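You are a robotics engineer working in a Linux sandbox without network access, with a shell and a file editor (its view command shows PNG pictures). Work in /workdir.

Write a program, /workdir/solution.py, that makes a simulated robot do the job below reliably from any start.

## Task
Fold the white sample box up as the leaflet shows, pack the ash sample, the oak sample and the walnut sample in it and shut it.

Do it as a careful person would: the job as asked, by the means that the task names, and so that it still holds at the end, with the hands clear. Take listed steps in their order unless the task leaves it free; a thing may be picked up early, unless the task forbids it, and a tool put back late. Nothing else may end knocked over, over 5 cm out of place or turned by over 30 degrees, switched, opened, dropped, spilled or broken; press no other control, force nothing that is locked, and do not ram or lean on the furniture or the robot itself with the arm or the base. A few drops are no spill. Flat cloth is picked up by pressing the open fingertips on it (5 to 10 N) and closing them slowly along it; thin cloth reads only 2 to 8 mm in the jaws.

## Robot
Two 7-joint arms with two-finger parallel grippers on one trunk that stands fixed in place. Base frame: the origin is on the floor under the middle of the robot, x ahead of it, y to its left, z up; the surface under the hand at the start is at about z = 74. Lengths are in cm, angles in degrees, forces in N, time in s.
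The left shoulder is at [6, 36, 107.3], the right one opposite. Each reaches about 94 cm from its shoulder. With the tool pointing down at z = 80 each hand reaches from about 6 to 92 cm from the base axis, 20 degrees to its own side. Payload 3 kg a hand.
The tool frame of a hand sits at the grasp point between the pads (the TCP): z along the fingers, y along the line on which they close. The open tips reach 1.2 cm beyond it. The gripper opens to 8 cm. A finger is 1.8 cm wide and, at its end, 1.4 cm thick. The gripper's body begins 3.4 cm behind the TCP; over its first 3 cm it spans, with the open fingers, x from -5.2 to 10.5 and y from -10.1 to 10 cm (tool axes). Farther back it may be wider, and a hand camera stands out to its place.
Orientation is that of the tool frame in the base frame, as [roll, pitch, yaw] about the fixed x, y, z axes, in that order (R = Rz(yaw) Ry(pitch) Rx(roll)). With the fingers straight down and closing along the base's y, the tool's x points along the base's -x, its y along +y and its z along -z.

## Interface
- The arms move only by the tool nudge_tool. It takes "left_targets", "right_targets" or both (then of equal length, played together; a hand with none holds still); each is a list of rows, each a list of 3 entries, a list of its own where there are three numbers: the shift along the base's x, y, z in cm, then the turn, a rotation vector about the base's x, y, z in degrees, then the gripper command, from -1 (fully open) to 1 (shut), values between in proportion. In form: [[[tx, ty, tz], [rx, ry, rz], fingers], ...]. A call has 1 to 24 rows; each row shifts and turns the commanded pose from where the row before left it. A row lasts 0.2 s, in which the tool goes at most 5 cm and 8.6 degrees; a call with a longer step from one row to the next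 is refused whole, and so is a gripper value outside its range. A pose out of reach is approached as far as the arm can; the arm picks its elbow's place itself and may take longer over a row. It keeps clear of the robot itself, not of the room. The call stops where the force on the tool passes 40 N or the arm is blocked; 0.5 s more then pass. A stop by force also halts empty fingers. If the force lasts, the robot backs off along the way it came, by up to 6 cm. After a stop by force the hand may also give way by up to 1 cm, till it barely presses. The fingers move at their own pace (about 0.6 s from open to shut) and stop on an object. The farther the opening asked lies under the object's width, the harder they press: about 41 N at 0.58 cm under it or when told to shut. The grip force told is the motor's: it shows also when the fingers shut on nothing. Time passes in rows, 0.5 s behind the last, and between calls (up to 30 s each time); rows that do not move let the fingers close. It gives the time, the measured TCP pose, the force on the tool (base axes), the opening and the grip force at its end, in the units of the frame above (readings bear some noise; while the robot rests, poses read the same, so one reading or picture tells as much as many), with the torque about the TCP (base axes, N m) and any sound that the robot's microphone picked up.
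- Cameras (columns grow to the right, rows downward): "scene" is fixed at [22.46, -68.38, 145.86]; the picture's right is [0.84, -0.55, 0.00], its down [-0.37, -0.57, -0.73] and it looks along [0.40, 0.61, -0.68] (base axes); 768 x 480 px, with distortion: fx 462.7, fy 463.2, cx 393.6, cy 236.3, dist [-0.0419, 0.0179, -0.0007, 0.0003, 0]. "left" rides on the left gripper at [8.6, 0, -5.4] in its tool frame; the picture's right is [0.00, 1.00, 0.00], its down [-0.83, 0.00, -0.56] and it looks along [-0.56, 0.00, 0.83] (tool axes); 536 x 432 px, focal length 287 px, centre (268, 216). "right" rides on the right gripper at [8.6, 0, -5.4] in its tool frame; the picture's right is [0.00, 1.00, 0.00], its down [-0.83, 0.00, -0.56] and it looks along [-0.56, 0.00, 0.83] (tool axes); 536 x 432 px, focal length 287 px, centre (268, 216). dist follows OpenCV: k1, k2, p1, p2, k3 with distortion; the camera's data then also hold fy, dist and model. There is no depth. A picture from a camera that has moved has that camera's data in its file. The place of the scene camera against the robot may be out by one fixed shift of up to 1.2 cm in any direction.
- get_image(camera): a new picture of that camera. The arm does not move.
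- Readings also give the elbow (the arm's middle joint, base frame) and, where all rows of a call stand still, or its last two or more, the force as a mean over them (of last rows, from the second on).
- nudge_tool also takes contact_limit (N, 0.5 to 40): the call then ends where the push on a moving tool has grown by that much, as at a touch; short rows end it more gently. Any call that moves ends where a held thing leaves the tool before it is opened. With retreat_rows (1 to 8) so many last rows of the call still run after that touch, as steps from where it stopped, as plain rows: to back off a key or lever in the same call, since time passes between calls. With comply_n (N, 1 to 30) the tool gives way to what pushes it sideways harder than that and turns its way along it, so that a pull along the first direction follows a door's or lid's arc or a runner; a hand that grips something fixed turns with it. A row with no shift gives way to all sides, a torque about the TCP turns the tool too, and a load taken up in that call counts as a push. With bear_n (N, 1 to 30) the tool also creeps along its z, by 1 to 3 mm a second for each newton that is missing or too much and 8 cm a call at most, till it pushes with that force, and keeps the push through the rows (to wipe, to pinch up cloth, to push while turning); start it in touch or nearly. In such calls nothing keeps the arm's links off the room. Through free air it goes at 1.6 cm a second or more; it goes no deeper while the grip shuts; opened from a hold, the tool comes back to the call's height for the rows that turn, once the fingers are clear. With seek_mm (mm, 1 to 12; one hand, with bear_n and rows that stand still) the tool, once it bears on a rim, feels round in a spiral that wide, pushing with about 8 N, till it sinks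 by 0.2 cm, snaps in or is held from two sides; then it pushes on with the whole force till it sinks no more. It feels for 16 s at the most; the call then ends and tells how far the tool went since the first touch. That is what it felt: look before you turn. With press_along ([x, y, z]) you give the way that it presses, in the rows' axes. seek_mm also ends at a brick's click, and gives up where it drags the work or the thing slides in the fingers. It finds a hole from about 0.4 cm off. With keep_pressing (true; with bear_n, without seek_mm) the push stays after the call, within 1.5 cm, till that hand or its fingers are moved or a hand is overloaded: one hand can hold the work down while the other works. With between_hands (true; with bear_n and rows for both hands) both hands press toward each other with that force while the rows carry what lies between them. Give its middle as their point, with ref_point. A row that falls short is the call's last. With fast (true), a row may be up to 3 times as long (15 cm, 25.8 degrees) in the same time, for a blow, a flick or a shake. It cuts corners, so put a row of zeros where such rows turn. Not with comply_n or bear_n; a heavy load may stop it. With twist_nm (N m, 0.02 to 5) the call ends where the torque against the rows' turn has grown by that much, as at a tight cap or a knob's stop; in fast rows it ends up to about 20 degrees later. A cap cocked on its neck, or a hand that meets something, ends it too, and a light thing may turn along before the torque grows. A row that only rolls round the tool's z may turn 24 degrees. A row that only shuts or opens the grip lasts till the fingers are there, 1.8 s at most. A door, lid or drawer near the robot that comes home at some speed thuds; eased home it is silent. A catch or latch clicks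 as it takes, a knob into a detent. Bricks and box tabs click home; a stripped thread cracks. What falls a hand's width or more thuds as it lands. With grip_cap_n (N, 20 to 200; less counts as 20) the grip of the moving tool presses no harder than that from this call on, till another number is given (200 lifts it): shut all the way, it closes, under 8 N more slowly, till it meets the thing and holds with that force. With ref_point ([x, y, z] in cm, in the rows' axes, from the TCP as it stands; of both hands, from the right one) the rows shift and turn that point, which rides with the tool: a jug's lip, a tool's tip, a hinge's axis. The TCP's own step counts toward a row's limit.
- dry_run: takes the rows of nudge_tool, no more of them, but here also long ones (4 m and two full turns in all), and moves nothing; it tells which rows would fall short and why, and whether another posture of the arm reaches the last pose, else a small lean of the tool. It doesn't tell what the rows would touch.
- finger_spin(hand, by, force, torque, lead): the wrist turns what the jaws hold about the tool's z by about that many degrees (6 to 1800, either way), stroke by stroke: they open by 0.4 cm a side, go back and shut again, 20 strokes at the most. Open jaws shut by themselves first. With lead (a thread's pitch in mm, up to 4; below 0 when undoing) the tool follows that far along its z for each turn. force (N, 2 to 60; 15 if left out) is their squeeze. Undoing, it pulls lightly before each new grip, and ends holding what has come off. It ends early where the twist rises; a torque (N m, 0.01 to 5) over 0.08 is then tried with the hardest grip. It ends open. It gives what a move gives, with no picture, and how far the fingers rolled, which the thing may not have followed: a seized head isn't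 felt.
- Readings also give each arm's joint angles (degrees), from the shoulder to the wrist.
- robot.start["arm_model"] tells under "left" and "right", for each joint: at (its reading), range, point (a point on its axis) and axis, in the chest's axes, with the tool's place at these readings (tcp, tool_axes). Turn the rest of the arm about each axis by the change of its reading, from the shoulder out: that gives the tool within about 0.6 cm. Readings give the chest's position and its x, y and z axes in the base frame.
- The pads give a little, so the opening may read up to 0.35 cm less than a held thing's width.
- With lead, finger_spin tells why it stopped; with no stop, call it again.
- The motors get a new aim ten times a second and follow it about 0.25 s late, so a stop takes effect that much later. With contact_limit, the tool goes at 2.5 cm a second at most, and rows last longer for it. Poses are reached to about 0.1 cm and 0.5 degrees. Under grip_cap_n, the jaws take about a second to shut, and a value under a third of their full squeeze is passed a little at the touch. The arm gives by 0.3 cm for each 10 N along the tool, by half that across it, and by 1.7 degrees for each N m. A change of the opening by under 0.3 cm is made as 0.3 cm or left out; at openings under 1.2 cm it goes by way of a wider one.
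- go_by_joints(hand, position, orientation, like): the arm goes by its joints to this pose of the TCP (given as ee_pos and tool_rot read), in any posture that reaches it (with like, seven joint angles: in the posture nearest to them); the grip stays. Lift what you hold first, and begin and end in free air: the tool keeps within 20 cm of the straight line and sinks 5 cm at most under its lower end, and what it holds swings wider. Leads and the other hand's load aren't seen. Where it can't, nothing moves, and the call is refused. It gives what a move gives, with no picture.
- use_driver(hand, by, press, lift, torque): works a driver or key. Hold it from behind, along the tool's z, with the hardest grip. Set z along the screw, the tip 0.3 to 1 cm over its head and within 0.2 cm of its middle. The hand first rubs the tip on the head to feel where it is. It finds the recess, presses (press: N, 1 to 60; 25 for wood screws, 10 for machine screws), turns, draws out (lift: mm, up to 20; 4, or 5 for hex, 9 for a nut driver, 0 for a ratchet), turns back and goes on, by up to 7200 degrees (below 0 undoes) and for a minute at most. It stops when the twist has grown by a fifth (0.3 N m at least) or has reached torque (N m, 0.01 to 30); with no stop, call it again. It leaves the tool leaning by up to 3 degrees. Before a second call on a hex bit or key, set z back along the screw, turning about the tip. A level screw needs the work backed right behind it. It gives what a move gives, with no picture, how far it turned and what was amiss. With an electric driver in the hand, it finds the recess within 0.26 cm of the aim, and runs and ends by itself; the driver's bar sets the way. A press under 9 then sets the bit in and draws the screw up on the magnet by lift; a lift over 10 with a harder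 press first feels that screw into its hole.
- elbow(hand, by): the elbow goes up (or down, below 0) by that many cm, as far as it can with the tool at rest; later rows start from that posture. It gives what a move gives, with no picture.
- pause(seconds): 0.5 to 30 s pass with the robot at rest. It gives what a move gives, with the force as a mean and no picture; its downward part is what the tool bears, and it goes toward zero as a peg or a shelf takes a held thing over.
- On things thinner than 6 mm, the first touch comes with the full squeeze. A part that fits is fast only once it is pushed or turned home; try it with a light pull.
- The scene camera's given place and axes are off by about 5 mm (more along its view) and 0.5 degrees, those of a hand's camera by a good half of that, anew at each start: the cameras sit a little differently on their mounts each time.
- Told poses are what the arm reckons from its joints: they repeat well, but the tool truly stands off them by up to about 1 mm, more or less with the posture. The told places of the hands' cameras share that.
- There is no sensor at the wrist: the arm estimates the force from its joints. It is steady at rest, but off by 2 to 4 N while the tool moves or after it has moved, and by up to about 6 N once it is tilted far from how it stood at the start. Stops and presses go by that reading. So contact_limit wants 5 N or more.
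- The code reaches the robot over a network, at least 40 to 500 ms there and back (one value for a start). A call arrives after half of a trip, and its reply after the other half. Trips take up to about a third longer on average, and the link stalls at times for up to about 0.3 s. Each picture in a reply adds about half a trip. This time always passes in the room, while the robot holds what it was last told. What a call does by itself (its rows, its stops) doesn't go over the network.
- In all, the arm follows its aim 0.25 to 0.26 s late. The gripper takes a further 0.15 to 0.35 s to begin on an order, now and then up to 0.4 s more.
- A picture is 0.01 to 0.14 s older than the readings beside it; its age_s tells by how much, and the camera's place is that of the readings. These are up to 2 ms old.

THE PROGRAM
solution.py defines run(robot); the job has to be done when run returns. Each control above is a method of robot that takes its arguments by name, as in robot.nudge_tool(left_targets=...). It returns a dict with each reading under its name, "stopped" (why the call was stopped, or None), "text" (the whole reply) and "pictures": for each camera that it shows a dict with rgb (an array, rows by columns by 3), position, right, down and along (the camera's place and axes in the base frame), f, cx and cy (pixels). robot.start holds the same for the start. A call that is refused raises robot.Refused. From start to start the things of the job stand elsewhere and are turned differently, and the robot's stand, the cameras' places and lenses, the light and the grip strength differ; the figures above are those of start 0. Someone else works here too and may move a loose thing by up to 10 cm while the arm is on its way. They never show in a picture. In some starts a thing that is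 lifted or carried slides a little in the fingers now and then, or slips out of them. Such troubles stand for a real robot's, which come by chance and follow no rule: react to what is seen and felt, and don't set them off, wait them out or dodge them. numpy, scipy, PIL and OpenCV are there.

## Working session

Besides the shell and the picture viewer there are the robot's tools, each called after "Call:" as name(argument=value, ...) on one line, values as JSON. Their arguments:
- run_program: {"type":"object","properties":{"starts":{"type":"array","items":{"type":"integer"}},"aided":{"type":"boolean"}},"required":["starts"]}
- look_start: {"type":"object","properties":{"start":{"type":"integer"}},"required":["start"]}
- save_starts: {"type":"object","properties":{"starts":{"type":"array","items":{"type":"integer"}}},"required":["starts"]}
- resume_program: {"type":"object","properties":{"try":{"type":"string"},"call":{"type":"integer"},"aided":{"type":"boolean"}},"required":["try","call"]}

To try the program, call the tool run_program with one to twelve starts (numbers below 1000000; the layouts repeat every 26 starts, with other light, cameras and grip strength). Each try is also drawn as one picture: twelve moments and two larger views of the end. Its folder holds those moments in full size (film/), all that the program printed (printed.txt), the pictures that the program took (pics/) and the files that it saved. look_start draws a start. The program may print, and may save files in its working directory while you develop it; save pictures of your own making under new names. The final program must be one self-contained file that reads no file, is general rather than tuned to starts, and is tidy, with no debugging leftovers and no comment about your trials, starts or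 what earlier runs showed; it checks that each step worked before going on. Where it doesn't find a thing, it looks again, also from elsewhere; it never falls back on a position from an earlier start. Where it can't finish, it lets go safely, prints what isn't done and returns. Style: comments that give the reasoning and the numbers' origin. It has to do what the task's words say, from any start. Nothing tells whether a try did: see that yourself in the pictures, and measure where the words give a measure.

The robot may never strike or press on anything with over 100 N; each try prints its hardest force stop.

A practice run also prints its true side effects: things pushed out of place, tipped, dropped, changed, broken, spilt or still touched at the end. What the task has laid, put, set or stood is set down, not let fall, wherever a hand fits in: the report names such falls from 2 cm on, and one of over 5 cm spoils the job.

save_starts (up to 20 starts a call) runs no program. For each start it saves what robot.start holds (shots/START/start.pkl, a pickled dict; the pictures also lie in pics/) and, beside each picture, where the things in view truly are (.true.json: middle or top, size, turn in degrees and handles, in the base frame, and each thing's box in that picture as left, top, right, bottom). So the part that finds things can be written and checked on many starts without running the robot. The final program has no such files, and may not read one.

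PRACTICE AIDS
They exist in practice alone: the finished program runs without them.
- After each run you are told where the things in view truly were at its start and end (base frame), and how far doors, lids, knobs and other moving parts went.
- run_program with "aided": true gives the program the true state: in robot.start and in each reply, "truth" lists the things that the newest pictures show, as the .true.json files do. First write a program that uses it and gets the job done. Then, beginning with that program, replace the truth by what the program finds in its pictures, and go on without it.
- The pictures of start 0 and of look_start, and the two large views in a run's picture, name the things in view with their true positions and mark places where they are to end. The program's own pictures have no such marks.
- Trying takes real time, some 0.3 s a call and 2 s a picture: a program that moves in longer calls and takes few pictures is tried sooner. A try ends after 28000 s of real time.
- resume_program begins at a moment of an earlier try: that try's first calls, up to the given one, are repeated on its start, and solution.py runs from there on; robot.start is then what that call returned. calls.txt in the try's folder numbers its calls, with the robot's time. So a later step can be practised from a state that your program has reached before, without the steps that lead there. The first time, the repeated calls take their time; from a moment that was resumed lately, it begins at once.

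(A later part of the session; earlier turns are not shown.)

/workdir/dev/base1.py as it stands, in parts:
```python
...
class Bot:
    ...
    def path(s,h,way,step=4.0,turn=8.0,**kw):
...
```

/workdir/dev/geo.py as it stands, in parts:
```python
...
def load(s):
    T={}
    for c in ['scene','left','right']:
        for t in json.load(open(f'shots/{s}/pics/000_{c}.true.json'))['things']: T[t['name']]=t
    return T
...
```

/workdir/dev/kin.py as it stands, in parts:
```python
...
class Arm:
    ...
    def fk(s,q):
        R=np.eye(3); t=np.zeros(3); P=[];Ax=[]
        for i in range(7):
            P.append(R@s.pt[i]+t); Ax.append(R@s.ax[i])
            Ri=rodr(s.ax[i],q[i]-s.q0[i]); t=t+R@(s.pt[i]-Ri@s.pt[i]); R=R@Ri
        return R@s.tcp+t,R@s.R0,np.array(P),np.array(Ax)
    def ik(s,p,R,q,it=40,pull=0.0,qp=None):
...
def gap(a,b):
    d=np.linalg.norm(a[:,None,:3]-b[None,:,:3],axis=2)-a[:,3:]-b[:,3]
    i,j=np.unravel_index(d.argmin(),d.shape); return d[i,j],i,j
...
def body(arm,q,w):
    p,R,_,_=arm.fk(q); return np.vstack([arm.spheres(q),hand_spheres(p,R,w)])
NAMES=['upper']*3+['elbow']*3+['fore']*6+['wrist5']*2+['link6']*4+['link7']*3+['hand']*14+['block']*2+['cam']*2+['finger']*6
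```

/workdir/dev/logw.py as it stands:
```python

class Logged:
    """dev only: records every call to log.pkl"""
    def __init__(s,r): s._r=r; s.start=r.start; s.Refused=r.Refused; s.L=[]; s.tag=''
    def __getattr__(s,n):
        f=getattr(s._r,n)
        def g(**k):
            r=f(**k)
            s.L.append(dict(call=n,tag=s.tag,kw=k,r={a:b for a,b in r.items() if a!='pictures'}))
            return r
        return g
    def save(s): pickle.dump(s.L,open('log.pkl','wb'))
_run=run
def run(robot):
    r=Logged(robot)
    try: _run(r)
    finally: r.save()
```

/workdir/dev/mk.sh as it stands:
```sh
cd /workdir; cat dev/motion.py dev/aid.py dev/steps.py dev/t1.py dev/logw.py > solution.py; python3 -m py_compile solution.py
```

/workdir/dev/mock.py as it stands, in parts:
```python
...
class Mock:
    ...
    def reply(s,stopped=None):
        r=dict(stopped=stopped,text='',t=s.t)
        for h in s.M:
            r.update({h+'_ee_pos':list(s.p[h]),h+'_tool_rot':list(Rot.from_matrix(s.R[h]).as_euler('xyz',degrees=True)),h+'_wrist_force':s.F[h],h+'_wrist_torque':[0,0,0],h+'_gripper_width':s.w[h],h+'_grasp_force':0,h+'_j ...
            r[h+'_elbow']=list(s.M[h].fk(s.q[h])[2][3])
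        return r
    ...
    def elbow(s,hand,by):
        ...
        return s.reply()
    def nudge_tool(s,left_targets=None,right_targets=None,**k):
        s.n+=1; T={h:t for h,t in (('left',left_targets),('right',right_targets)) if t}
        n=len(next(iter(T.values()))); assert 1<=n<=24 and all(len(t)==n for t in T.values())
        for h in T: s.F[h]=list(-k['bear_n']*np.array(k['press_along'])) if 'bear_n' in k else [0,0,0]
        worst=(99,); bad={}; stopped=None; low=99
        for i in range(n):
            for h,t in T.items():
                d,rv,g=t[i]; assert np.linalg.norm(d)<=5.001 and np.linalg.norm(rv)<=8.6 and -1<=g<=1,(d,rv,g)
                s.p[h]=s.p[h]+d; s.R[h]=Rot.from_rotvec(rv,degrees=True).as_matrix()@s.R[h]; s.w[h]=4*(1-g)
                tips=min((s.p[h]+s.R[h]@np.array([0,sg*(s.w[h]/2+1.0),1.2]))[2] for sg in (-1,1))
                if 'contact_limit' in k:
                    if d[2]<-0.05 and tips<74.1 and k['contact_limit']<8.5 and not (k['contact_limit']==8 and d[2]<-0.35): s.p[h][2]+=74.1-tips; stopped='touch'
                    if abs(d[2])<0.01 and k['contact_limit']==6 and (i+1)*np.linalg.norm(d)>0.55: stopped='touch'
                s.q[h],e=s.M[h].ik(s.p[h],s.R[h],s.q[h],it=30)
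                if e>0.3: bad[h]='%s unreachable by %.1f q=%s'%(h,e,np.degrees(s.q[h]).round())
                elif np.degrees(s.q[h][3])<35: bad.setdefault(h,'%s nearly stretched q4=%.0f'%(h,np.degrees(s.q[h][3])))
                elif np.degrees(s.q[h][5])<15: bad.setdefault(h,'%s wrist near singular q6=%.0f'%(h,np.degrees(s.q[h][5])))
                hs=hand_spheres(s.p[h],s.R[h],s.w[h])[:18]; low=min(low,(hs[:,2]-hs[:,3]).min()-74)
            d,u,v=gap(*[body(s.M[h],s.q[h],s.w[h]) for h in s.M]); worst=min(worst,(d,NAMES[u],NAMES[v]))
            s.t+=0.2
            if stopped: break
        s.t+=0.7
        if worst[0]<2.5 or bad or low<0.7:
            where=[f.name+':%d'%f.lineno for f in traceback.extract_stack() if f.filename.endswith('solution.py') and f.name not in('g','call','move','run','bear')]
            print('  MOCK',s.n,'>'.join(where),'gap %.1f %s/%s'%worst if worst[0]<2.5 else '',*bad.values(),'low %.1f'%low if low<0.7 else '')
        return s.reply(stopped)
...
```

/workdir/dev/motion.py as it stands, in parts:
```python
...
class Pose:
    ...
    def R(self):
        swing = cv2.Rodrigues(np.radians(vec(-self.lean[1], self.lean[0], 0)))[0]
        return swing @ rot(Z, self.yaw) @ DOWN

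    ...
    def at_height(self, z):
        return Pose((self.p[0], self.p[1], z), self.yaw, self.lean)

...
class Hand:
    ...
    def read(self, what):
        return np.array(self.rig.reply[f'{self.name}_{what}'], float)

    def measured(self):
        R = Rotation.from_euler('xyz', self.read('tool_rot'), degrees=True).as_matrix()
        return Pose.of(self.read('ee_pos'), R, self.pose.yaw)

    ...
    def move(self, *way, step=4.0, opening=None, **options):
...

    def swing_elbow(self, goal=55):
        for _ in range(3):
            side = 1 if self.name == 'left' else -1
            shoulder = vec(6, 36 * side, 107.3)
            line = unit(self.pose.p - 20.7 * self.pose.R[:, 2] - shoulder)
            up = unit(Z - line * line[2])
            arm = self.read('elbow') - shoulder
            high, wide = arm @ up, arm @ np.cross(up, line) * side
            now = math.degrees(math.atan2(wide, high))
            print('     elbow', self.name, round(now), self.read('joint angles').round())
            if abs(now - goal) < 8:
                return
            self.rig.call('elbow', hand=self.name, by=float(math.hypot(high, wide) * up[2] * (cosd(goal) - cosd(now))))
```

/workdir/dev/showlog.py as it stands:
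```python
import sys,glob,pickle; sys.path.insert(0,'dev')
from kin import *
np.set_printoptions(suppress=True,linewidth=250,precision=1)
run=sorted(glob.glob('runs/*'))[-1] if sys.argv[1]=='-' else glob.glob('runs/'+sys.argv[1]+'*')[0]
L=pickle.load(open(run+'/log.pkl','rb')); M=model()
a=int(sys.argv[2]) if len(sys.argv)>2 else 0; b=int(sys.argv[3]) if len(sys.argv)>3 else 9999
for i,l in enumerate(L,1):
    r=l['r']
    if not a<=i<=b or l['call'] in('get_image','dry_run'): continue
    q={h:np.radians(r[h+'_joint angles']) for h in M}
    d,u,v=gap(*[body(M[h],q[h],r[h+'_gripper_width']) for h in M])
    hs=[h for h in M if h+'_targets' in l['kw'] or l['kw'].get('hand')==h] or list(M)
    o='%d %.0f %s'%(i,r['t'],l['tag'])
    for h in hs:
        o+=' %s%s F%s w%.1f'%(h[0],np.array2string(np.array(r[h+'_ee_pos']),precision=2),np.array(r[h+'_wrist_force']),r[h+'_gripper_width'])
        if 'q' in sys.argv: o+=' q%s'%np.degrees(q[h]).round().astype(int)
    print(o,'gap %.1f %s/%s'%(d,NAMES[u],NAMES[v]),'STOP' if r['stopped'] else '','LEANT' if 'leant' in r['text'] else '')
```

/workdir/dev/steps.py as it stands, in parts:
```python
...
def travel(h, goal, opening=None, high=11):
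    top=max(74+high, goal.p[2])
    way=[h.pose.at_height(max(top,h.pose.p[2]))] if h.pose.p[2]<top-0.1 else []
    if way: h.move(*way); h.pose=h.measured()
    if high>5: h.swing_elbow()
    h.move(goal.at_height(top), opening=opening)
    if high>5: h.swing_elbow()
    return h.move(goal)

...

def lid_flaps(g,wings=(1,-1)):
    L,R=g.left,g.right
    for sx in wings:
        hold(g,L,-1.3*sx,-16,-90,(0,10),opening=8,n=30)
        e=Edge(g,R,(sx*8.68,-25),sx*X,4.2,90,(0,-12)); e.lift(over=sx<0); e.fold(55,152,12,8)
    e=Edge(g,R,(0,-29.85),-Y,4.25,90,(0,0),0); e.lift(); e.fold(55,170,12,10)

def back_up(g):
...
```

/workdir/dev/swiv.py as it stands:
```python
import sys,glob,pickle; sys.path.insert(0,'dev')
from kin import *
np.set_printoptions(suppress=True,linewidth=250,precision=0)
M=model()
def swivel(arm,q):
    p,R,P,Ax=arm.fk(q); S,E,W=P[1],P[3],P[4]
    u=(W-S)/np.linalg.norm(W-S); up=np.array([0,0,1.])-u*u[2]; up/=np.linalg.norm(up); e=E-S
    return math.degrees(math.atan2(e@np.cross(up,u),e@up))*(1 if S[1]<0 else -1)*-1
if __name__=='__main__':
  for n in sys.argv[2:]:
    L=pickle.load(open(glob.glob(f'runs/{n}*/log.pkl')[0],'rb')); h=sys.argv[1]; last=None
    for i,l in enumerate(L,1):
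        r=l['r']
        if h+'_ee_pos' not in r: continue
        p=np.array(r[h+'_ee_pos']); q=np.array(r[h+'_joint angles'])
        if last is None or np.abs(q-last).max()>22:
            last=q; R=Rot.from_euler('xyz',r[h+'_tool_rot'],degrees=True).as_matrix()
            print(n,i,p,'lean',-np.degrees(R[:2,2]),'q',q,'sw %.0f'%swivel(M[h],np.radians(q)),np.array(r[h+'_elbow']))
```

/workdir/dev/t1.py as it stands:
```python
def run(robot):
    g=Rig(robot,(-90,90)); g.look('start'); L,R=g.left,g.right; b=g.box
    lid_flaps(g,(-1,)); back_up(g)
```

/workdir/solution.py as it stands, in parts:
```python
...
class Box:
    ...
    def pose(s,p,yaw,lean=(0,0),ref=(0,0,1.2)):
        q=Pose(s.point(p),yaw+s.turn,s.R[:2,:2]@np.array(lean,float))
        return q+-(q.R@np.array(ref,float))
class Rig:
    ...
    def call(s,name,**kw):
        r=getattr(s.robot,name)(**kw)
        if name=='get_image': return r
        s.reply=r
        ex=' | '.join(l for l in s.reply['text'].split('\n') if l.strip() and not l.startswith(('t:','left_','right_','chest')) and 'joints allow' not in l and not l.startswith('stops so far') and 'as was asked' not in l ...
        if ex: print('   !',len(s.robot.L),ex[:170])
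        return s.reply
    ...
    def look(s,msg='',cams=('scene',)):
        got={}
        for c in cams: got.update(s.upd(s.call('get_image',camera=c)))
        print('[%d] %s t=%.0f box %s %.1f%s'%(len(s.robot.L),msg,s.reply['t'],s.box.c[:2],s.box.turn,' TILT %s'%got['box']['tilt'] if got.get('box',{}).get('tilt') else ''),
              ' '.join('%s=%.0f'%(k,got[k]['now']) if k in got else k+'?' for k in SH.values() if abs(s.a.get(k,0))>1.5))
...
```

```bash
cd /workdir; head -c 3500 runs/034_start10/printed.txt; python3 dev/showlog.py - 18 36 q | cut -c1-150
```

```text
[1] start t=381 box [49.6  -5.22] -3.2 LS=89 RS=89 LBE=87 RBE=85 FW=90 WT=79 IW=100 LW=100
     elbow left 53 [  7.  62.  56.  93. -57.  49. -10.]
     elbow left 54 [  8.  63.  57.  88. -54.  53. -16.]
     elbow right 13 [-44.  18.  46. 136.  -0.  39. -85.]
     elbow right 53 [-75.  53.  77. 132. -50.  55. -51.]
     elbow right -8 [ -25.   -7.   46.  168.   76.   12. -139.]
     elbow right -56 [ -61.  -55.   89.  167.   98.   58. -142.]
     elbow right -56 [ -61.  -55.   89.  167.   98.   58. -142.]
     prise 25: 6.2 r [ -8.2  -25.43   2.64] err [0. 0. 0.] F [-8.14 -3.06 -2.1 ] w 8.01
     prise 48: 4.1 r [ -7.35 -25.43   4.03] err [0. 0. 0.] F [-6.07 -0.74  1.  ] w 8.01
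   ! 17 right hand out of reach, approached as far as the arm can: row 12 (row 12: the arm would meet the other arm; short by 0.5 cm and 0.0 degrees) | the left forearm leant on 
     over r [ -2.32 -25.3    4.46] err [0. 0. 0.] F [-2.65 -1.05  2.5 ] w 7.98
   ! 18 the left forearm leant on something, up to 9 N
[20] held t=428 box [50.07 -5.01] 1.3 LS=89 RS=89 LBE=86 RBE=85 FW=90 WT=79 IW=100 LW=99 RW=97
   ! 21 right hand out of reach, approached as far as the arm can: row 1 (row 1: the arm would meet the other arm; short by 1.2 cm and 2.0 degrees) | the right forearm leant on s
   ! 22 the right forearm leant on something, up to 10 N
[24] rest t=430 box [50.1  -4.95] 4.1 LS=89 RS=89 LBE=86 RBE=85 FW? WT=79 IW=100 LW=99 RW=67
     elbow right -81 [ -76.  -80.   90.  154.  100.   84. -138.]
     elbow right -56 [ -76.  -55.   90.  154.   90.   62. -140.]
     elbow right -56 [ -76.  -55.   90.  154.   90.   62. -140.]
     elbow right -63 [-102.  -62.  100.  137.   76.   64. -147.]
     elbow right -56 [-103.  -55.  102.  137.   71.   58. -146.]
     elbow right -56 [-103.  -55.  102.  137.   71.   58. -146.]
   ! 35 right hand out of reach, approached as far as the arm can: row 4 (row 4: the arm would meet the robot's body; short by 0.0 cm and 0.0 degrees)
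   ! 36 stopped in row 2 (right hand): the arm was blocked (arm near the other arm); the commanded pose is now the measured one
     prise 15: 0.8 r [ -0.02 -34.02   1.18] err [0. 0. 0.] F [-1.36 -0.81  1.1 ] w 0.0
[39] nick t=447 box [50.06 -4.05] 4.1 LS=89 RS=89 LBE=86 RBE=85 FW? WT=79 IW=100 LW=99 RW=66
   ! 45 right hand out of reach, approached as far as the arm can: row 5 (row 5: the arm would meet the robot's body; short by 0.0 cm and 0.0 degrees)
   ! 46 right hand out of reach, approached as far as the arm can: row 1 (row 1: the arm would meet the robot's body; short by 0.1 cm and 0.0 degrees)
     prise 15: 2.5 r [  0.09 -34.07   1.21] err [0. 0. 0.] F [-1.98 -2.46  5.1 ] w 0.0
[49] nick t=457 box [49.98 -3.29] 4.3 LS=89 RS=89 LBE=86 RBE=85 FW? WT=79 IW=100 LW=99 RW=66
   ! 55 right hand out of reach, approached as far as the arm can: row 2 (row 2: the arm would meet the robot's body; short by 0.0 cm and 0.0 degrees)
   ! 56 right hand out of reach, approached as far as the arm can: row 1 (row 1: the arm would meet the robot's body; short by 0.1 cm and 0.0 degrees)
     prise 15: 2.3 r [ -0.01 -35.01   1.19] err [0. 0. 0.] F [-1.31 -2.71  6.5 ] w 0.0
[59] nick t=465 box [50.02 -3.35] 4.2 LS=89 RS=89 LBE=86 RBE=85 FW? WT=79 IW=100 LW=99 RW=66
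   ! 65 right hand out of reach, approached as far as the arm can: row 2 (row 2: the arm would meet the robot's body; short by 0.0 cm and 0.0 degrees)
   ! 66 right hand out of reach, approached as far as the arm can: row 1 (row 1: the arm would meet the robot's 18 428  l[ 50.51 -21.16  75.64] F[0.4 1.9 2.7] w8.0 q[ 12  71  51  83 -58  46 -15] r[ 45.85 -30.35  78.43] F[-1.3 -1.4  2.8] w8.0 q[ -75  -97  105  15
21 429  r[ 45.89 -30.33  78.42] F[-1.9 -1.8  3.2] w8.0 q[ -75  -97  105  153  120   92 -136] gap 3.3 block/block  LEANT
22 430  r[ 45.92 -30.32  86.91] F[-1.7  0.3  0.8] w8.0 q[ -76  -80   90  154  100   84 -138] gap 4.7 link7/block  LEANT
25 432  r[ 46.04 -30.3   86.93] F[-1.9 -1.7  2.1] w8.0 q[ -76  -55   90  154   90   62 -140] gap 4.7 link7/block  
26 432  r[ 46.04 -30.28  86.93] F[-1.8 -1.7  2.2] w8.0 q[ -76  -55   90  154   90   62 -140] gap 4.7 link7/block  
27 433  r[ 46.04 -30.28  86.93] F[-1.7 -1.8  2.2] w8.0 q[ -76  -55   90  154   90   62 -140] gap 4.7 link7/block  
28 436  r[ 52.63 -40.34  85.09] F[-1.1 -1.9  1.1] w0.0 q[-102  -62  100  137   76   64 -147] gap 8.0 link6/link6  
29 436  r[ 52.64 -40.39  85.08] F[-1.5 -0.9  1.5] w0.0 q[-103  -55  102  137   71   58 -146] gap 8.3 link6/link6  
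30 437  r[ 52.64 -40.35  85.08] F[-0.9 -0.9  2.1] w0.0 q[-103  -55  102  137   71   58 -146] gap 8.2 link6/link6  
31 438  r[ 52.64 -40.35  85.08] F[-0.8 -0.9  2.2] w0.0 q[-103  -55  102  137   71   58 -146] gap 8.2 link6/link6  
32 440  r[ 52.61 -40.4   76.11] F[-1.5 -1.7  1.4] w0.0 q[-122  -48  125  134   72   39 -148] gap 6.2 link6/link6  
33 442  r[ 52.58 -40.37  75.19] F[-2.9 -0.4  3.1] w0.0 q[-125  -46  129  134   71   36 -147] gap 6.2 link6/link6 STOP 
34 443  r[ 52.58 -40.37  75.19] F[-3.4 -0.2  5.4] w0.0 q[-125  -46  129  134   72   36 -148] gap 6.2 link6/link6  
35 445  r[ 52.56 -39.2   75.18] F[-0.6 -3.9  5.6] w0.0 q[-141  -35  145  136   55   23 -137] gap 6.3 link6/link6  
36 446  r[ 52.48 -38.89  75.18] F[-1.3 -0.9  1.1] w0.0 q[-154  -30  157  138   40   18 -127] gap 7.4 link6/link6 STOP 
```

```bash
cd /workdir
cat > dev/fitik.py <<'E'
import sys,glob,pickle; sys.path.insert(0,'dev')
from swiv import *
np.set_printoptions(suppress=True,linewidth=250,precision=1)
D=[]; seen=set()
for f in sorted(glob.glob('runs/0[1-9]*/log.pkl')):
    L=pickle.load(open(f,'rb')); prev=None
    for i,l in enumerate(L,1):
        r=l['r']
        if 'left_ee_pos' not in r: continue
        if prev is not None and l['call']=='nudge_tool' and not r['stopped'] and 'bear_n' not in l['kw'] and 'short by' not in r['text']:
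            for h in M:
                t=l['kw'].get(h+'_targets')
                if t: 
                    key=(h,tuple(np.round(np.array(prev[h+'_joint angles'])/4)),tuple(np.round(np.array(r[h+'_ee_pos']))))
                    if key not in seen: seen.add(key); D.append((f[5:8],i,h,np.radians(prev[h+'_joint angles']),t,np.radians(r[h+'_joint angles'])))
        prev=r
def sim(h,q,rows,W=np.ones(7),g=0,ref=None,sub=2,rw=30):
    a=M[h]; p,R,_,_=a.fk(q); q=q.copy()
    for d,rv,_ in rows:
        for k in range(sub):
            p=p+np.array(d)/sub; R=Rot.from_rotvec(np.array(rv)/sub,degrees=True).as_matrix()@R
            for it in range(3):
                pe,Re,P,Ax=a.fk(q); e=np.r_[p-pe,rw*Rot.from_matrix(R@Re.T).as_rotvec()]
                J=np.vstack([np.cross(Ax,pe-P).T,rw*Ax.T]); Ji=(W[:,None]*J.T)@np.linalg.inv(J@(W[:,None]*J.T)+0.05*np.eye(6)); dq=Ji@e
                if g and it==0: dq+=g*(np.eye(7)-Ji@J)@(ref-q)
                q=np.clip(q+dq,a.lim[:,0],a.lim[:,1])
    return q
def null(h,q):
    pe,Re,P,Ax=M[h].fk(q); J=np.vstack([np.cross(Ax,pe-P).T,30*Ax.T]); n=np.linalg.svd(J)[2][-1]
    return n*np.sign(swivel(M[h],q+1e-3*n)-swivel(M[h],q))
if __name__=='__main__':
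    print(len(D)); out=[]
    for run,i,h,q0,t,q1 in D:
        q=sim(h,q0,t); n=null(h,q1); res=np.degrees(n@(q1-q)); length=sum(np.linalg.norm(r[0]) for r in t)
        out.append((abs(res),run,i,h[0],len(t),round(length),round(res,1),np.degrees(q0).round(),np.degrees(q1).round(),round(swivel(M[h],q0)),round(swivel(M[h],q)),round(swivel(M[h],q1))))
    print(np.percentile([o[0] for o in out],[50,75,90,95,99]))
    for o in sorted(out,key=lambda o:-o[0])[:28]: print(*o[1:])
E
python3 dev/fitik.py
```

```text
385
[ 0.4  0.9  1.6  3.1 25.6]
034 8 r 4 16 51.3 [-75.  53.  77. 132. -50.  55. -51.] [ -25.   -7.   46.  168.   76.   12. -139.] 51 37 -5
018 8 l 2 8 44.6 [  3.  55.  31.  92. -38.  44. -46.] [-17.  62.  59.  92. -60.  62. -36.] 25 25 50
018 12 r 1 4 -32.3 [ -62.   -9.  108.  174.   68.    9. -103.] [ -81.  -25.  132.  166.   98.   18. -126.] -9 -9 -20
012 18 r 9 4 29.7 [ 11.  33.  16. 123.  29.  13. -78.] [ -0.  33.  27. 130.  10.   8. -62.] 9 10 15
034 32 r 3 9 24.9 [-103.  -55.  102.  137.   71.   58. -146.] [-122.  -48.  125.  134.   72.   39. -148.] -54 -54 -38
034 22 r 3 9 23.9 [ -75.  -97.  105.  153.  120.   92. -136.] [ -76.  -80.   90.  154.  100.   84. -138.] -96 -97 -80
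033 46 r 4 16 17.1 [-44.  18.  46. 136.  -0.  39. -85.] [ -30.   -8.   51.  167.   76.   13. -139.] 13 -9 -6
031 3 r 9 34 -16.4 [-66.  -2. 105. 154.  53.  21. -99.] [ -59.   21.   50.  135.    6.   35. -104.] -2 -27 16
018 17 r 2 8 -7.5 [ -87.  -33.  128.  160.   94.   25. -139.] [ -49.  -21.   84.  170.   61.   24. -114.] -28 -18 -21
034 37 r 2 2 -7.4 [-154.  -30.  157.  138.   40.   18. -127.] [-152.  -32.  154.  138.   45.   19. -132.] -12 -12 -14
033 47 r 3 8 -6.3 [ -30.   -8.   51.  167.   76.   13. -139.] [  -2.   19.   19.  150.  128.    3. -200.] -6 8 6
020 3 r 7 26 -6.1 [ -35.  -35.   68.  171.   58.   39. -111.] [-108.  -31.  124.  126.   66.   50. -120.] -32 -23 -26
018 28 r 7 26 -5.9 [ -35.  -35.   68.  171.   58.   39. -112.] [-108.  -31.  124.  126.   65.   50. -120.] -32 -23 -26
013 31 r 13 9 5.8 [  7.  31.  12. 127. -15.  23. -42.] [ 12.  36.  15. 118. -18.  28. -33.] 6 7 9
012 22 r 17 7 5.7 [ -0.  39.  24. 122.   8.  11. -64.] [ -1.  33.  29. 132.   6.   6. -58.] 15 15 15
034 60 r 1 1 -5.6 [-161.  -29.  163.  139.   33.   15. -122.] [-157.  -28.  160.  139.   35.   17. -124.] -8 -9 -10
034 47 r 2 2 -5.4 [-160.  -29.  163.  139.   32.   15. -120.] [-159.  -30.  161.  139.   35.   16. -124.] -8 -8 -10
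012 28 r 6 7 4.7 [  0.  33.  28. 134.   5.   3. -57.] [ -4.  38.  28. 124.   0.  11. -57.] 15 16 17
016 50 r 3 10 -4.4 [ -1.  31.  41. 153.  26. -13. -71.] [-28.   9.  72. 156.  37.   5. -72.] 21 9 8
034 40 r 1 1 -3.1 [-152.  -32.  154.  138.   45.   19. -132.] [-150.  -31.  152.  138.   46.   20. -133.] -14 -14 -15
034 44 r 1 0 -3.1 [-150.  -32.  153.  137.   45.   20. -131.] [-149.  -32.  152.  137.   47.   20. -133.] -14 -14 -15
034 51 r 1 1 -3.1 [-157.  -29.  158.  139.   36.   18. -125.] [-155.  -29.  158.  139.   38.   17. -125.] -11 -10 -11
034 50 r 1 1 -2.9 [-159.  -30.  161.  139.   35.   16. -124.] [-157.  -29.  158.  139.   36.   18. -125.] -10 -10 -11
013 14 r 6 6 -2.5 [ -2.  33.  29. 132.   4.   6. -57.] [ -3.  38.  26. 123.   4.  12. -61.] 16 17 16
016 73 r 2 7 -2.4 [ -1.  24.  18. 124. -13.  34. -52.] [  3.  33.  13. 122. -17.  26. -49.] 7 8 7
016 53 l 3 8 -2.2 [  4.  20.  20. 133.  19.  26. -96.] [  7.  33.  18. 130.  20.  16. -99.] 7 10 10
012 4 l 1 3 -2.2 [ 27.  27.  10. 128.  27.  22. -95.] [ 27.  32.  10. 127.  29.  19. -98.] 4 6 5
016 100 l 20 13 -2.1 [ 24.  17.   7. 154. -13.   9. -60.] [ 29.  25.   7. 137. -10.  18. -58.] 2 4 3
```

```bash
cd /workdir; python3 - <<'E'
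import sys; sys.path.insert(0,'dev')
from fitik import *
for run,i in (('034',8),('018',8),('018',12),('031',3),('012',18)):
    L=pickle.load(open(glob.glob(f'runs/{run}*/log.pkl')[0],'rb')); l=L[i-1]
    prev=[x['r'] for x in L[:i-1] if 'left_ee_pos' in x['r']][-1]
    h='left' if 'left_targets' in l['kw'] else 'right'; o='left' if h=='right' else 'right'; t=l['kw'][h+'_targets']
    print(run,i,h,'dt %.1f'%(l['r']['t']-prev['t']),len(t),prev[h+'_ee_pos'],l['r'][h+'_ee_pos'],'other',prev[o+'_ee_pos'],[x for x in l['r']['text'].split('\n') if not x.startswith(('t:','left_','right_','chest'))])
    q=np.radians(prev[h+'_joint angles']); ob=body(M[o],np.radians(prev[o+'_joint angles']),8)
    for r in t:
        q=sim(h,q,[r]); d,u,v=gap(body(M[h],q,8),ob); print('    ',np.degrees(q).round(),M[h].fk(q)[2][3].round(),'%.1f'%d,NAMES[u],NAMES[v])
    print('  real',l['r'][h+'_joint angles'])
E
```

```text
034 8 right dt 2.8 4 [54.0, -30.78, 87.05] [38.45, -30.1, 85.04] other [50.09, -21.06, 75.57] ["right joints allow a turn about the tool's z of: [260.0, -70.0]"]
     [-83.  50.  79. 142. -56.  47. -47.] [ 17. -60. 127.] 3.8 block link7
     [-90.  46.  81. 151. -62.  39. -42.] [ 14. -60. 128.] 4.2 block link7
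     [-96.  42.  83. 160. -71.  31. -36.] [ 12. -59. 130.] 5.3 finger block
     [-103.   37.   84.  166.  -84.   22.  -27.] [ 10. -57. 132.] 7.2 finger block
  real [-24.7, -7.0, 45.9, 167.5, 76.2, 11.9, -139.4]
018 8 left dt 1.6 2 [65.07, 2.56, 75.44] [65.2, 2.67, 83.0] other [48.03, -6.88, 99.41] ["left joints allow a turn about the tool's z of: [170.0, -10.0]"]
     [  1.  51.  33.  94. -36.  46. -47.] [ 35.  31. 122.] 7.6 link6 hand
     [ -0.  47.  35.  95. -34.  49. -48.] [ 34.  31. 124.] 6.3 link6 hand
  real [-16.6, 62.4, 59.1, 92.4, -59.9, 61.6, -36.5]
018 12 right dt 1.2 1 [29.06, -25.14, 80.04] [29.08, -25.17, 76.19] other [49.94, 29.92, 89.96] ["right joints allow a turn about the tool's z of: [250.0, -80.0]"]
     [-103.  -18.  151.  165.   97.    8. -130.] [ 14. -20. 135.] 44.0 link6 hand
  real [-80.6, -25.0, 131.6, 165.5, 98.1, 18.4, -126.4]
031 3 right dt 2.4 9 [40.32, -10.0, 87.96] [56.36, -39.49, 87.21] other [49.86, 3.56, 87.52] ["right joints allow a turn about the tool's z of: [240.0, -150.0]"]
     [ -69.   -1.  102.  154.   50.   22. -102.] [ 13. -31. 139.] 5.7 block hand
     [ -73.   -3.  100.  153.   52.   26. -108.] [ 13. -31. 139.] 7.4 block hand
     [ -80.   -7.  102.  151.   55.   31. -115.] [ 13. -29. 138.] 9.8 block hand
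     [ -89.  -11.  105.  149.   57.   36. -121.] [ 14. -28. 138.] 12.7 block hand
     [ -97.  -15.  108.  146.   58.   41. -126.] [ 15. -26. 137.] 15.9 block hand
     [-105.  -19.  110.  143.   59.   45. -130.] [ 17. -25. 136.] 19.2 block hand
     [-112.  -23.  113.  139.   60.   49. -134.] [ 19. -25. 135.] 22.6 block hand
     [-120.  -27.  115.  135.   60.   53. -137.] [ 21. -25. 134.] 26.1 block hand
     [-127.  -30.  117.  130.   60.   57. -140.] [ 23. -25. 133.] 27.6 fore link6
  real [-59.3, 21.3, 50.1, 134.7, 6.2, 35.1, -104.5]
012 18 right dt 2.8 9 [58.61, -8.67, 79.19] [55.59, -8.19, 79.38] other [49.74, 2.55, 75.64] ["right joints allow a turn about the tool's z of: [0.0, -200.0]"]
     [ 11.  34.  17. 124.  29.  13. -78.] [ 29. -29. 129.] 4.9 block hand
     [ 11.  34.  17. 124.  29.  12. -78.] [ 29. -29. 129.] 5.0 block hand
     [ 11.  33.  17. 125.  30.  12. -78.] [ 29. -29. 129.] 4.9 block hand
     [ 11.  33.  17. 125.  30.  12. -78.] [ 29. -29. 130.] 4.8 block hand
     [ 11.  32.  18. 126.  30.  12. -78.] [ 29. -29. 130.] 4.7 block hand
     [ 11.  32.  18. 127.  30.  11. -78.] [ 28. -29. 130.] 4.7 block hand
     [ 11.  31.  18. 127.  31.  11. -78.] [ 28. -29. 130.] 4.6 block hand
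     [ 11.  31.  19. 128.  31.  11. -78.] [ 28. -29. 130.] 4.5 block hand
     [ 11.  31.  19. 129.  31.  10. -78.] [ 28. -29. 130.] 4.5 block hand
  real [-0.1, 33.0, 27.1, 130.0, 10.1, 8.3, -62.2]
```

```bash
cd /workdir
python3 - <<'E'
s=open('dev/motion.py').read()
s=s[:s.index('\n    def swing_elbow')]
open('dev/motion.py','w').write(s)
s=open('dev/steps.py').read()
s=s.replace("    if high>5: h.swing_elbow()\n","")
s=s.replace("    h.move(goal.at_height(top), opening=opening)\n","    h.move(goal.at_height(top), opening=opening, step=2.5)\n")
open('dev/steps.py','w').write(s)
E
sh dev/mk.sh
```

```text
(no output)
```

Call:
resume_program(try="033_start10", call=243, aided=true)

```text
start 10: the program crashed; ended at 476 s after 59 calls; force stops 0; side effects: sample box lid is still touched; sample box flap is still touched; picture: runs/035_start10/film.png
truly, at the start (base frame, cm): white sample box middle [52.4, -2.3, 74.1], turned 164.0 degrees; ash sample middle [82.0, 19.7, 74.8], turned 18.0 degrees; white sample box inside top [52.3, -2.4, 74.3], turned 164.0 degrees; oak sample middle [59.0, 27.0, 74.8], turned -86.0 degrees; walnut sample middle [70.5, 22.2, 74.8], turned -104.0 degrees; white sample box back wall middle [49.3, -12.9, 74.1], turned to -0.0 degrees (shut 90.0, open 0.0); white sample box right back ear middle [38.2, -9.7, 74.1], turned to 0.0 degrees (shut 90.0, open 0.0); white sample box right side middle [41.2, 1.0, 74.1], turned to -0.0 degrees (shut 90.0, open 0.0); white sample box left back ear middle [60.4, -16.1, 74.1], turned to 0.0 degrees (shut 90.0, open 0.0); white sample box left side middle [63.5, -5.5, 74.1], turned to 0.0 degrees (shut 90.0, open 0.0); white sample box lid middle [46.3, -23.1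, 74.1], turned to -0.0 degrees (shut 90.0, open 0.0); white sample box front wall middle [55.5, 8.4, 74.1], turned to -0.0 degrees (shut 90.0, open 0.0); white sample box right lid wing middle [36.1, -20.5, 74.1], turned to 0.0 degrees (shut 90.0, open 0.0); white sample box right front ear middle [44.4, 11.8, 74.1], turned to -0.0 degrees (shut 90.0, open 0.0); white sample box wall top middle [56.3, 11.1, 74.1], turned to -0.0 degrees (shut 90.0, open 0.0); white sample box left lid wing middle [56.4, -26.4, 74.1], turned to 0.0 degrees (shut 90.0, open 0.0)
truly, at the end (base frame, cm): white sample box middle [49.8, -5.4, 74.1], turned 177.0 degrees; ash sample middle [82.0, 19.7, 74.8], turned 18.0 degrees; white sample box inside top [49.8, -5.6, 74.3], turned 177.0 degrees; oak sample middle [59.0, 27.0, 74.8], turned -86.0 degrees; walnut sample middle [70.5, 22.2, 74.8], turned -104.0 degrees; white sample box lid flap middle [48.3, -37.2, 74.1], turned to 0.0 degrees (shut 90.0, open 0.0); white sample box back wall middle [49.3, -16.5, 74.1], turned to -0.1 degrees (shut 90.0, open 0.0); white sample box lid middle [48.8, -27.1, 74.1], turned to 0.2 degrees (shut 90.0, open 0.0); white sample box left back ear middle [55.8, -14.2, 76.7], turned to 86.5 degrees (shut 90.0, open 0.0); white sample box left lid wing middle [57.1, -27.8, 76.0], turned to 99.5 degrees (shut 90.0, open 0.0); white sample box right back ear middle [42.9, -13.6, 76.7], turned to 84.9 degrees (shut 90.0, open 0.0); white sample box right lid wing middle [40.1, -27.0, 76.0], turned to 90.4 degrees (shut 90.0, open 0.0); white sample box left side middle [59.0, -5.8, 76.6], turned to 88.7 degrees (shut 90.0, open 0.0); white sample box right side middle [40.6, -5.0, 76.6], turned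 to 88.7 degrees (shut 90.0, open 0.0); white sample box wall top middle [50.2, 2.9, 79.1], turned to 79.4 degrees (shut 90.0, open 0.0); white sample box front wall middle [50.2, 3.3, 76.6], turned to 89.5 degrees (shut 90.0, open 0.0)
truly, parts that move: white sample box back wall turns from 90 (shut) to 0 (open) degrees: -0 at the start, -0.2 to -0 on the way, -0.1 at the end; white sample box right back ear turns from 90 (shut) to 0 (open) degrees: 0 at the start, 0 to 85 on the way, 84.9 at the end; white sample box right side turns from 90 (shut) to 0 (open) degrees: -0 at the start, -0 to 88.7 on the way, 88.7 at the end; white sample box left back ear turns from 90 (shut) to 0 (open) degrees: 0 at the start, 0 to 86.6 on the way, 86.5 at the end; white sample box left side turns from 90 (shut) to 0 (open) degrees: 0 at the start, 0 to 88.7 on the way, 88.7 at the end; white sample box lid turns from 90 (shut) to 0 (open) degrees: -0 at the start, -0 to 0.2 on the way, 0.2 at the end; white sample box front wall turns from 90 (shut) to 0 (open) degrees: -0 at the start, -0 to 89.5 on the way, 89.5 at the end; white sample box right lid wing turns from 90 (shut) to 0 (open) degrees: 0 at the start, 0 to 151.9 on the way, 90.4 at the end
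at the shoulder); short by 1.9 cm and 2.0 degrees)
   ! 42 right hand out of reach, approached as far as the arm can: row 1 (row 1: joint 6, 7 at its end (1 is at the shoulder); short by 1.7 cm and 1.0 degrees)
   ! 46 right hand out of reach, approached as far as the arm can: row 1 (row 1: the arm would meet the robot's body; short by 0.0 cm and 0.0 degrees) | the right wrist leant on 
     prise 15: 1.0 r [ -0.8  -29.56   1.6 ] err [0. 0. 0.] F [-2.43 -1.71  4.9 ] w 0.0
   ! 47 right hand out of reach, approached as far as the arm can: row 2 (row 2: joint 6, 7 at its end (1 is at the shoulder); short by 1.0 cm and 1.0 degrees) | the left wrist l
[49] nick t=467 box [49.77 -5.38] -2.6 LS=89 RS=89 LBE=86 RBE=85 FW=90 WT=79 IW? LW=100 RW=90
   ! 51 right hand out of reach, approached as far as the arm can: row 1 (row 1: joint 6, 7 at its end (1 is at the shoulder); short by 2.2 cm and 2.0 degrees)
   ! 52 right hand out of reach, approached as far as the arm can: row 1 (row 1: joint 6, 7 at its end (1 is at the shoulder); short by 1.8 cm and 1.0 degrees)
   ! 55 right hand out of reach, approached as far as the arm can: row 9 (row 9: the arm would meet the robot's body; short by 0.0 cm and 0.0 degrees) | the left wrist leant on s
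   ! 56 right hand out of reach, approached as far as the arm can: row 1 (row 1: the arm would meet the robot's body; short by 0.1 cm and 0.0 degrees) | the right wrist leant on 
     prise 15: 3.8 r [ -0.79 -29.66   1.63] err [0. 0. 0.] F [-1.61 -4.18  5.1 ] w 0.0
   ! 57 right hand out of reach, approached as far as the arm can: row 2 (row 2: joint 6, 7 at its end (1 is at the shoulder); short by 1.6 cm and 1.0 degrees) | the right wrist 
[59] nick t=476 box [49.77 -5.38] -2.6 LS=89 RS=89 LBE=86 RBE=85 FW=90 WT=79 IW? LW=100 RW=90
Traceback (most recent call last):
  File "solution.py", line 388, in run
    try: _run(r)
         ~~~~^^^
  File "solution.py", line 372, in run
    lid_flaps(g,(-1,)); back_up(g)
    ~~~~~~~~~^^^^^^^^^
  File "solution.py", line 360, in lid_flaps
    e=Edge(g,R,(0,-29.85),-Y,4.25,90,(0,0),0); e.lift(); e.fold(55,170,12,10)
                                               ~~~~~~^^
  File "solution.py", line 346, in lift
    else: raise RuntimeError
          ^^^^^^^^^^^^^^^^^^
RuntimeError
```

```bash
cd /workdir; head -c 1300 runs/035_start10/printed.txt; python3 dev/showlog.py - 5 30 q | cut -c1-150
```

```text
[1] start t=381 box [49.59 -5.22] -3.2 LS=89 RS=89 LBE=87 RBE=85 WT=79 IW=100 LW=100
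     prise 25: 7.6 r [ -8.13 -25.49   2.65] err [0. 0. 0.] F [-8.39 -2.27 -1.6 ] w 8.01
     prise 48: 7.1 r [ -7.33 -25.47   3.92] err [0. 0. 0.] F [-7.91 -1.84  2.4 ] w 8.01
     over r [ -1.81 -25.24   3.68] err [0.19 0.07 0.22] F [-1.05 -0.96  6.4 ] w 7.98
[16] held t=422 box [49.74 -5.35] -2.9 LS=89 RS=89 LBE=87 RBE=85 WT=79 IW=100 LW=100 RW=152
[20] rest t=425 box [49.72 -5.35] -2.7 LS=89 RS=89 LBE=87 RBE=85 FW=90 WT=79 IW=100 LW=100 RW=90
   ! 21 right hand out of reach, approached as far as the arm can: row 1 (row 1: joint 6, 7 at its end (1 is at the shoulder); short by 1.1 cm and 1.0 degrees)
   ! 22 right hand out of reach, approached as far as the arm can: row 2 (row 2: joint 6, 7 at its end (1 is at the shoulder); short by 3.8 cm and 4.0 degrees)
   ! 27 right hand out of reach, approached as far as the arm can: row 3 (row 3: the arm would meet the robot's body; short by 0.1 cm and 0.0 degrees) | the left wrist leant on s
     prise 15: -0.9 r [ -2.34 -27.11   5.16] err [0. 0. 0.] F [-2.35 -1.11  1.9 ] w 0.0
   ! 28 right hand out of reach, approached as far as the arm can: row 2 (row 2: joint 6, 7 at its end (1 is at the shoulder); short by 0.7 cm and 1.0 degrees) | the left wrist l5 388  l[ 49.96 -20.96  75.66] F[-0.1  1.3  1.6] w8.0 q[ 12  71  51  85 -59  46 -15] gap 5.4 link7/block STOP 
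6 390  l[ 50.04 -21.08  75.57] F[-6.6 10.9 29.7] w8.0 q[ 12  71  51  84 -59  46 -15] gap 5.2 link7/block  
7 392  r[ 38.4  -30.12  85.01] F[-2.2 -0.5  1.5] w8.0 q[ -38   -9   60  167   79   15 -141] gap 7.3 block/finger  
8 394  r[ 38.43 -30.03  76.67] F[-2.4 -0.2  3. ] w8.0 q[  -5   20   21  150  130    2 -202] gap 4.8 hand/block  
9 397  r[ 38.48 -30.05  75.01] F[-0.9 -1.4  4.5] w8.0 q[  17   21    0  151  126    9 -194] gap 4.9 hand/block  
10 399  r[ 39.51 -30.04  74.99] F[-5.3 -1.   6.1] w8.0 q[  16   22    1  150  122    8 -191] gap 4.4 hand/block  
11 403  r[ 40.06 -30.22  76.65] F[-8.5 -1.8 -1.6] w8.0 q[  14   18    4  151  114    7 -183] gap 4.2 hand/block  
12 405  r[ 40.86 -30.24  77.92] F[-8.  -1.4  2.4] w8.0 q[  12   16    7  153  106    6 -174] gap 4.0 hand/block  
13 409  r[ 46.39 -30.32  77.68] F[-1.1 -0.9  6.4] w8.0 q[ -43   42   58  138  104  -24 -190] gap 1.2 link6/link6  
14 422  l[ 50.26 -21.18  75.59] F[ 0.1  4.4 30.2] w8.0 q[ 12  71  50  84 -59  46 -15] r[ 46.38 -30.3   77.69] F[-1.7 -1.3  7.3] w8.0 q[ -43   41   58 
17 424  r[ 42.31 -30.32  79.28] F[ 0.2 -0.2  3.6] w8.0 q[ -44   31   60  147  106  -17 -186] gap 3.8 hand/block  
18 425  r[ 42.31 -30.19  87.14] F[-0.8  1.6  2.8] w8.0 q[ -66   37   84  143  122  -33 -204] gap 5.9 block/finger  
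21 426  r[ 42.9  -31.36  86.84] F[-3.1  0.4  1.6] w0.0 q[ -64   36   80  141  125  -33 -209] gap 6.1 link6/wrist5  
22 428  r[ 44.09 -33.67  83.99] F[0.3 1.  1. ] w0.0 q[ -57   37   70  138  121  -33 -209] gap 4.3 link6/wrist5  
23 433  r[ 45.15 -35.75  81.13] F[0.9 0.5 3.2] w0.0 q[ -52   40   62  135  118  -33 -208] gap 3.4 link6/wrist5  
24 438  r[ 45.88 -37.32  78.92] F[-1.3 -1.2  2. ] w0.0 q[ -47   41   55  132  115  -33 -208] gap 3.4 link6/wrist5 STOP 
25 439  r[ 45.88 -37.3   78.85] F[-1.  -2.   1.7] w0.0 q[ -47   41   55  133  115  -33 -208] gap 3.3 link6/wrist5  
26 441  r[ 46.07 -33.59  78.87] F[-0.4 -0.2  2.7] w0.0 q[ -41   41   55  132  115  -33 -202] gap 0.5 link6/wrist5  
27 442  r[ 46.09 -32.32  79.16] F[-2.4 -1.   1.9] w0.0 q[ -38   40   54  132  116  -33 -201] gap -0.5 link6/wrist5  LEANT
28 443  r[ 46.53 -34.51  79.09] F[-1.5  0.   1.2] w0.0 q[ -38   40   51  130  121  -33 -208] gap 0.1 link6/wrist5  LEANT
```

```bash
cd /workdir
python3 - <<'E'
s=open('dev/motion.py').read()
s+='''
    def swing(self, goal):
        """by joints, elbow out"""
        side = -1 if self.name == 'left' else 1
        like = [-55, 55, 62, 135, -70, 42, 50 - side * goal.yaw]
        angles = Rotation.from_matrix(goal.R).as_euler('xyz', degrees=True)
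        self.rig.call('go_by_joints', hand=self.name, position=goal.p.tolist(), orientation=angles.tolist(), like=like)
        self.pose = goal
        self.pose = self.measured()
        print('     swing', self.name[0], self.read('joint angles').round(), round(self.rig.reply['t'], 1), self.pose.p - goal.p)
'''
open('dev/motion.py','w').write(s)
s=open('dev/steps.py').read()
s=s.replace("    h.move(goal.at_height(top), opening=opening, step=2.5)\n","""    if high>5 and np.linalg.norm(goal.at_height(top).p-h.pose.p)>6:
        h.swing(goal.at_height(top+2)+Y*(4 if h.name=='left' else -4))
    h.move(goal.at_height(top), opening=opening, step=2.5)
""")
s=s.replace("def lid_flaps(g,wings=(1,-1)):\n    L,R=g.left,g.right\n","def lid_flaps(g,wings=(1,-1)):\n    L,R=g.left,g.right\n")
open('dev/steps.py','w').write(s)
s=open('dev/mock.py').read()
s=s.replace("    def nudge_tool(","""    def go_by_joints(s,hand,position,orientation,like):
        s.n+=1; h=hand; a=s.M[h]; p=np.array(position); R=Rot.from_euler('xyz',orientation,degrees=True).as_matrix(); qp=np.radians(like)
        q,e=a.ik(p,R,qp,it=120,pull=0.2,qp=qp); worst=(99,); dev=0; low=0; q0=s.q[h]; p0=s.p[h]
        for k in np.linspace(0,1,15):
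            s.q[h]=q0+k*(q-q0); pe=a.fk(s.q[h])[0]; u=(p-p0); t=np.clip((pe-p0)@u/max(u@u,1e-9),0,1); dev=max(dev,np.linalg.norm(pe-p0-t*u)); low=min(low,pe[2]-min(p[2],p0[2]))
            d,u,v=gap(*[body(s.M[x],s.q[x],s.w[x]) for x in s.M]); worst=min(worst,(d,NAMES[u],NAMES[v]))
        s.p[h]=p; s.R[h]=R; s.t+=3
        if e>0.3 or worst[0]<2.5 or dev>6 or low<-2: print('  MOCK',s.n,s.where(),'swing',h,'err %.1f dev %.1f low %.1f'%(e,dev,low),'gap %.1f %s/%s'%worst,np.degrees(q).round())
        return s.reply()
    def where(s): return '>'.join(f.name+':%d'%f.lineno for f in traceback.extract_stack() if f.filename.endswith('solution.py') and f.name not in('g','call','move','run','bear','swing'))
    def nudge_tool(""")
s=s.replace("np.degrees(s.q[h][5])<15","np.degrees(s.q[h][5])<12")
open('dev/mock.py','w').write(s)
E
cat > dev/t1.py <<'E'
def run(robot):
    g=Rig(robot,(-90,90)); g.look('start'); L,R=g.left,g.right; b=g.box
    lid_flaps(g,()); back_up(g)
E
sh dev/mk.sh; sed -n 260,264p runs/035_start10/calls.txt; python3 dev/mock.py 49.7,-5.35,-2.7 035 18
```

```text
260 423.8 s nudge_tool
261 424.9 s nudge_tool
262 425.0 s get_image
263 425.1 s get_image
264 426.5 s nudge_tool
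  MOCK 2 lid_flaps:372>lift:356>prise:340>travel:175 swing right err 0.0 dev 17.2 low -0.0 gap 5.3 block/finger [-102.   47.   84.  145.  -66.   53.  -55.]
mock done 50 calls 95 s
```

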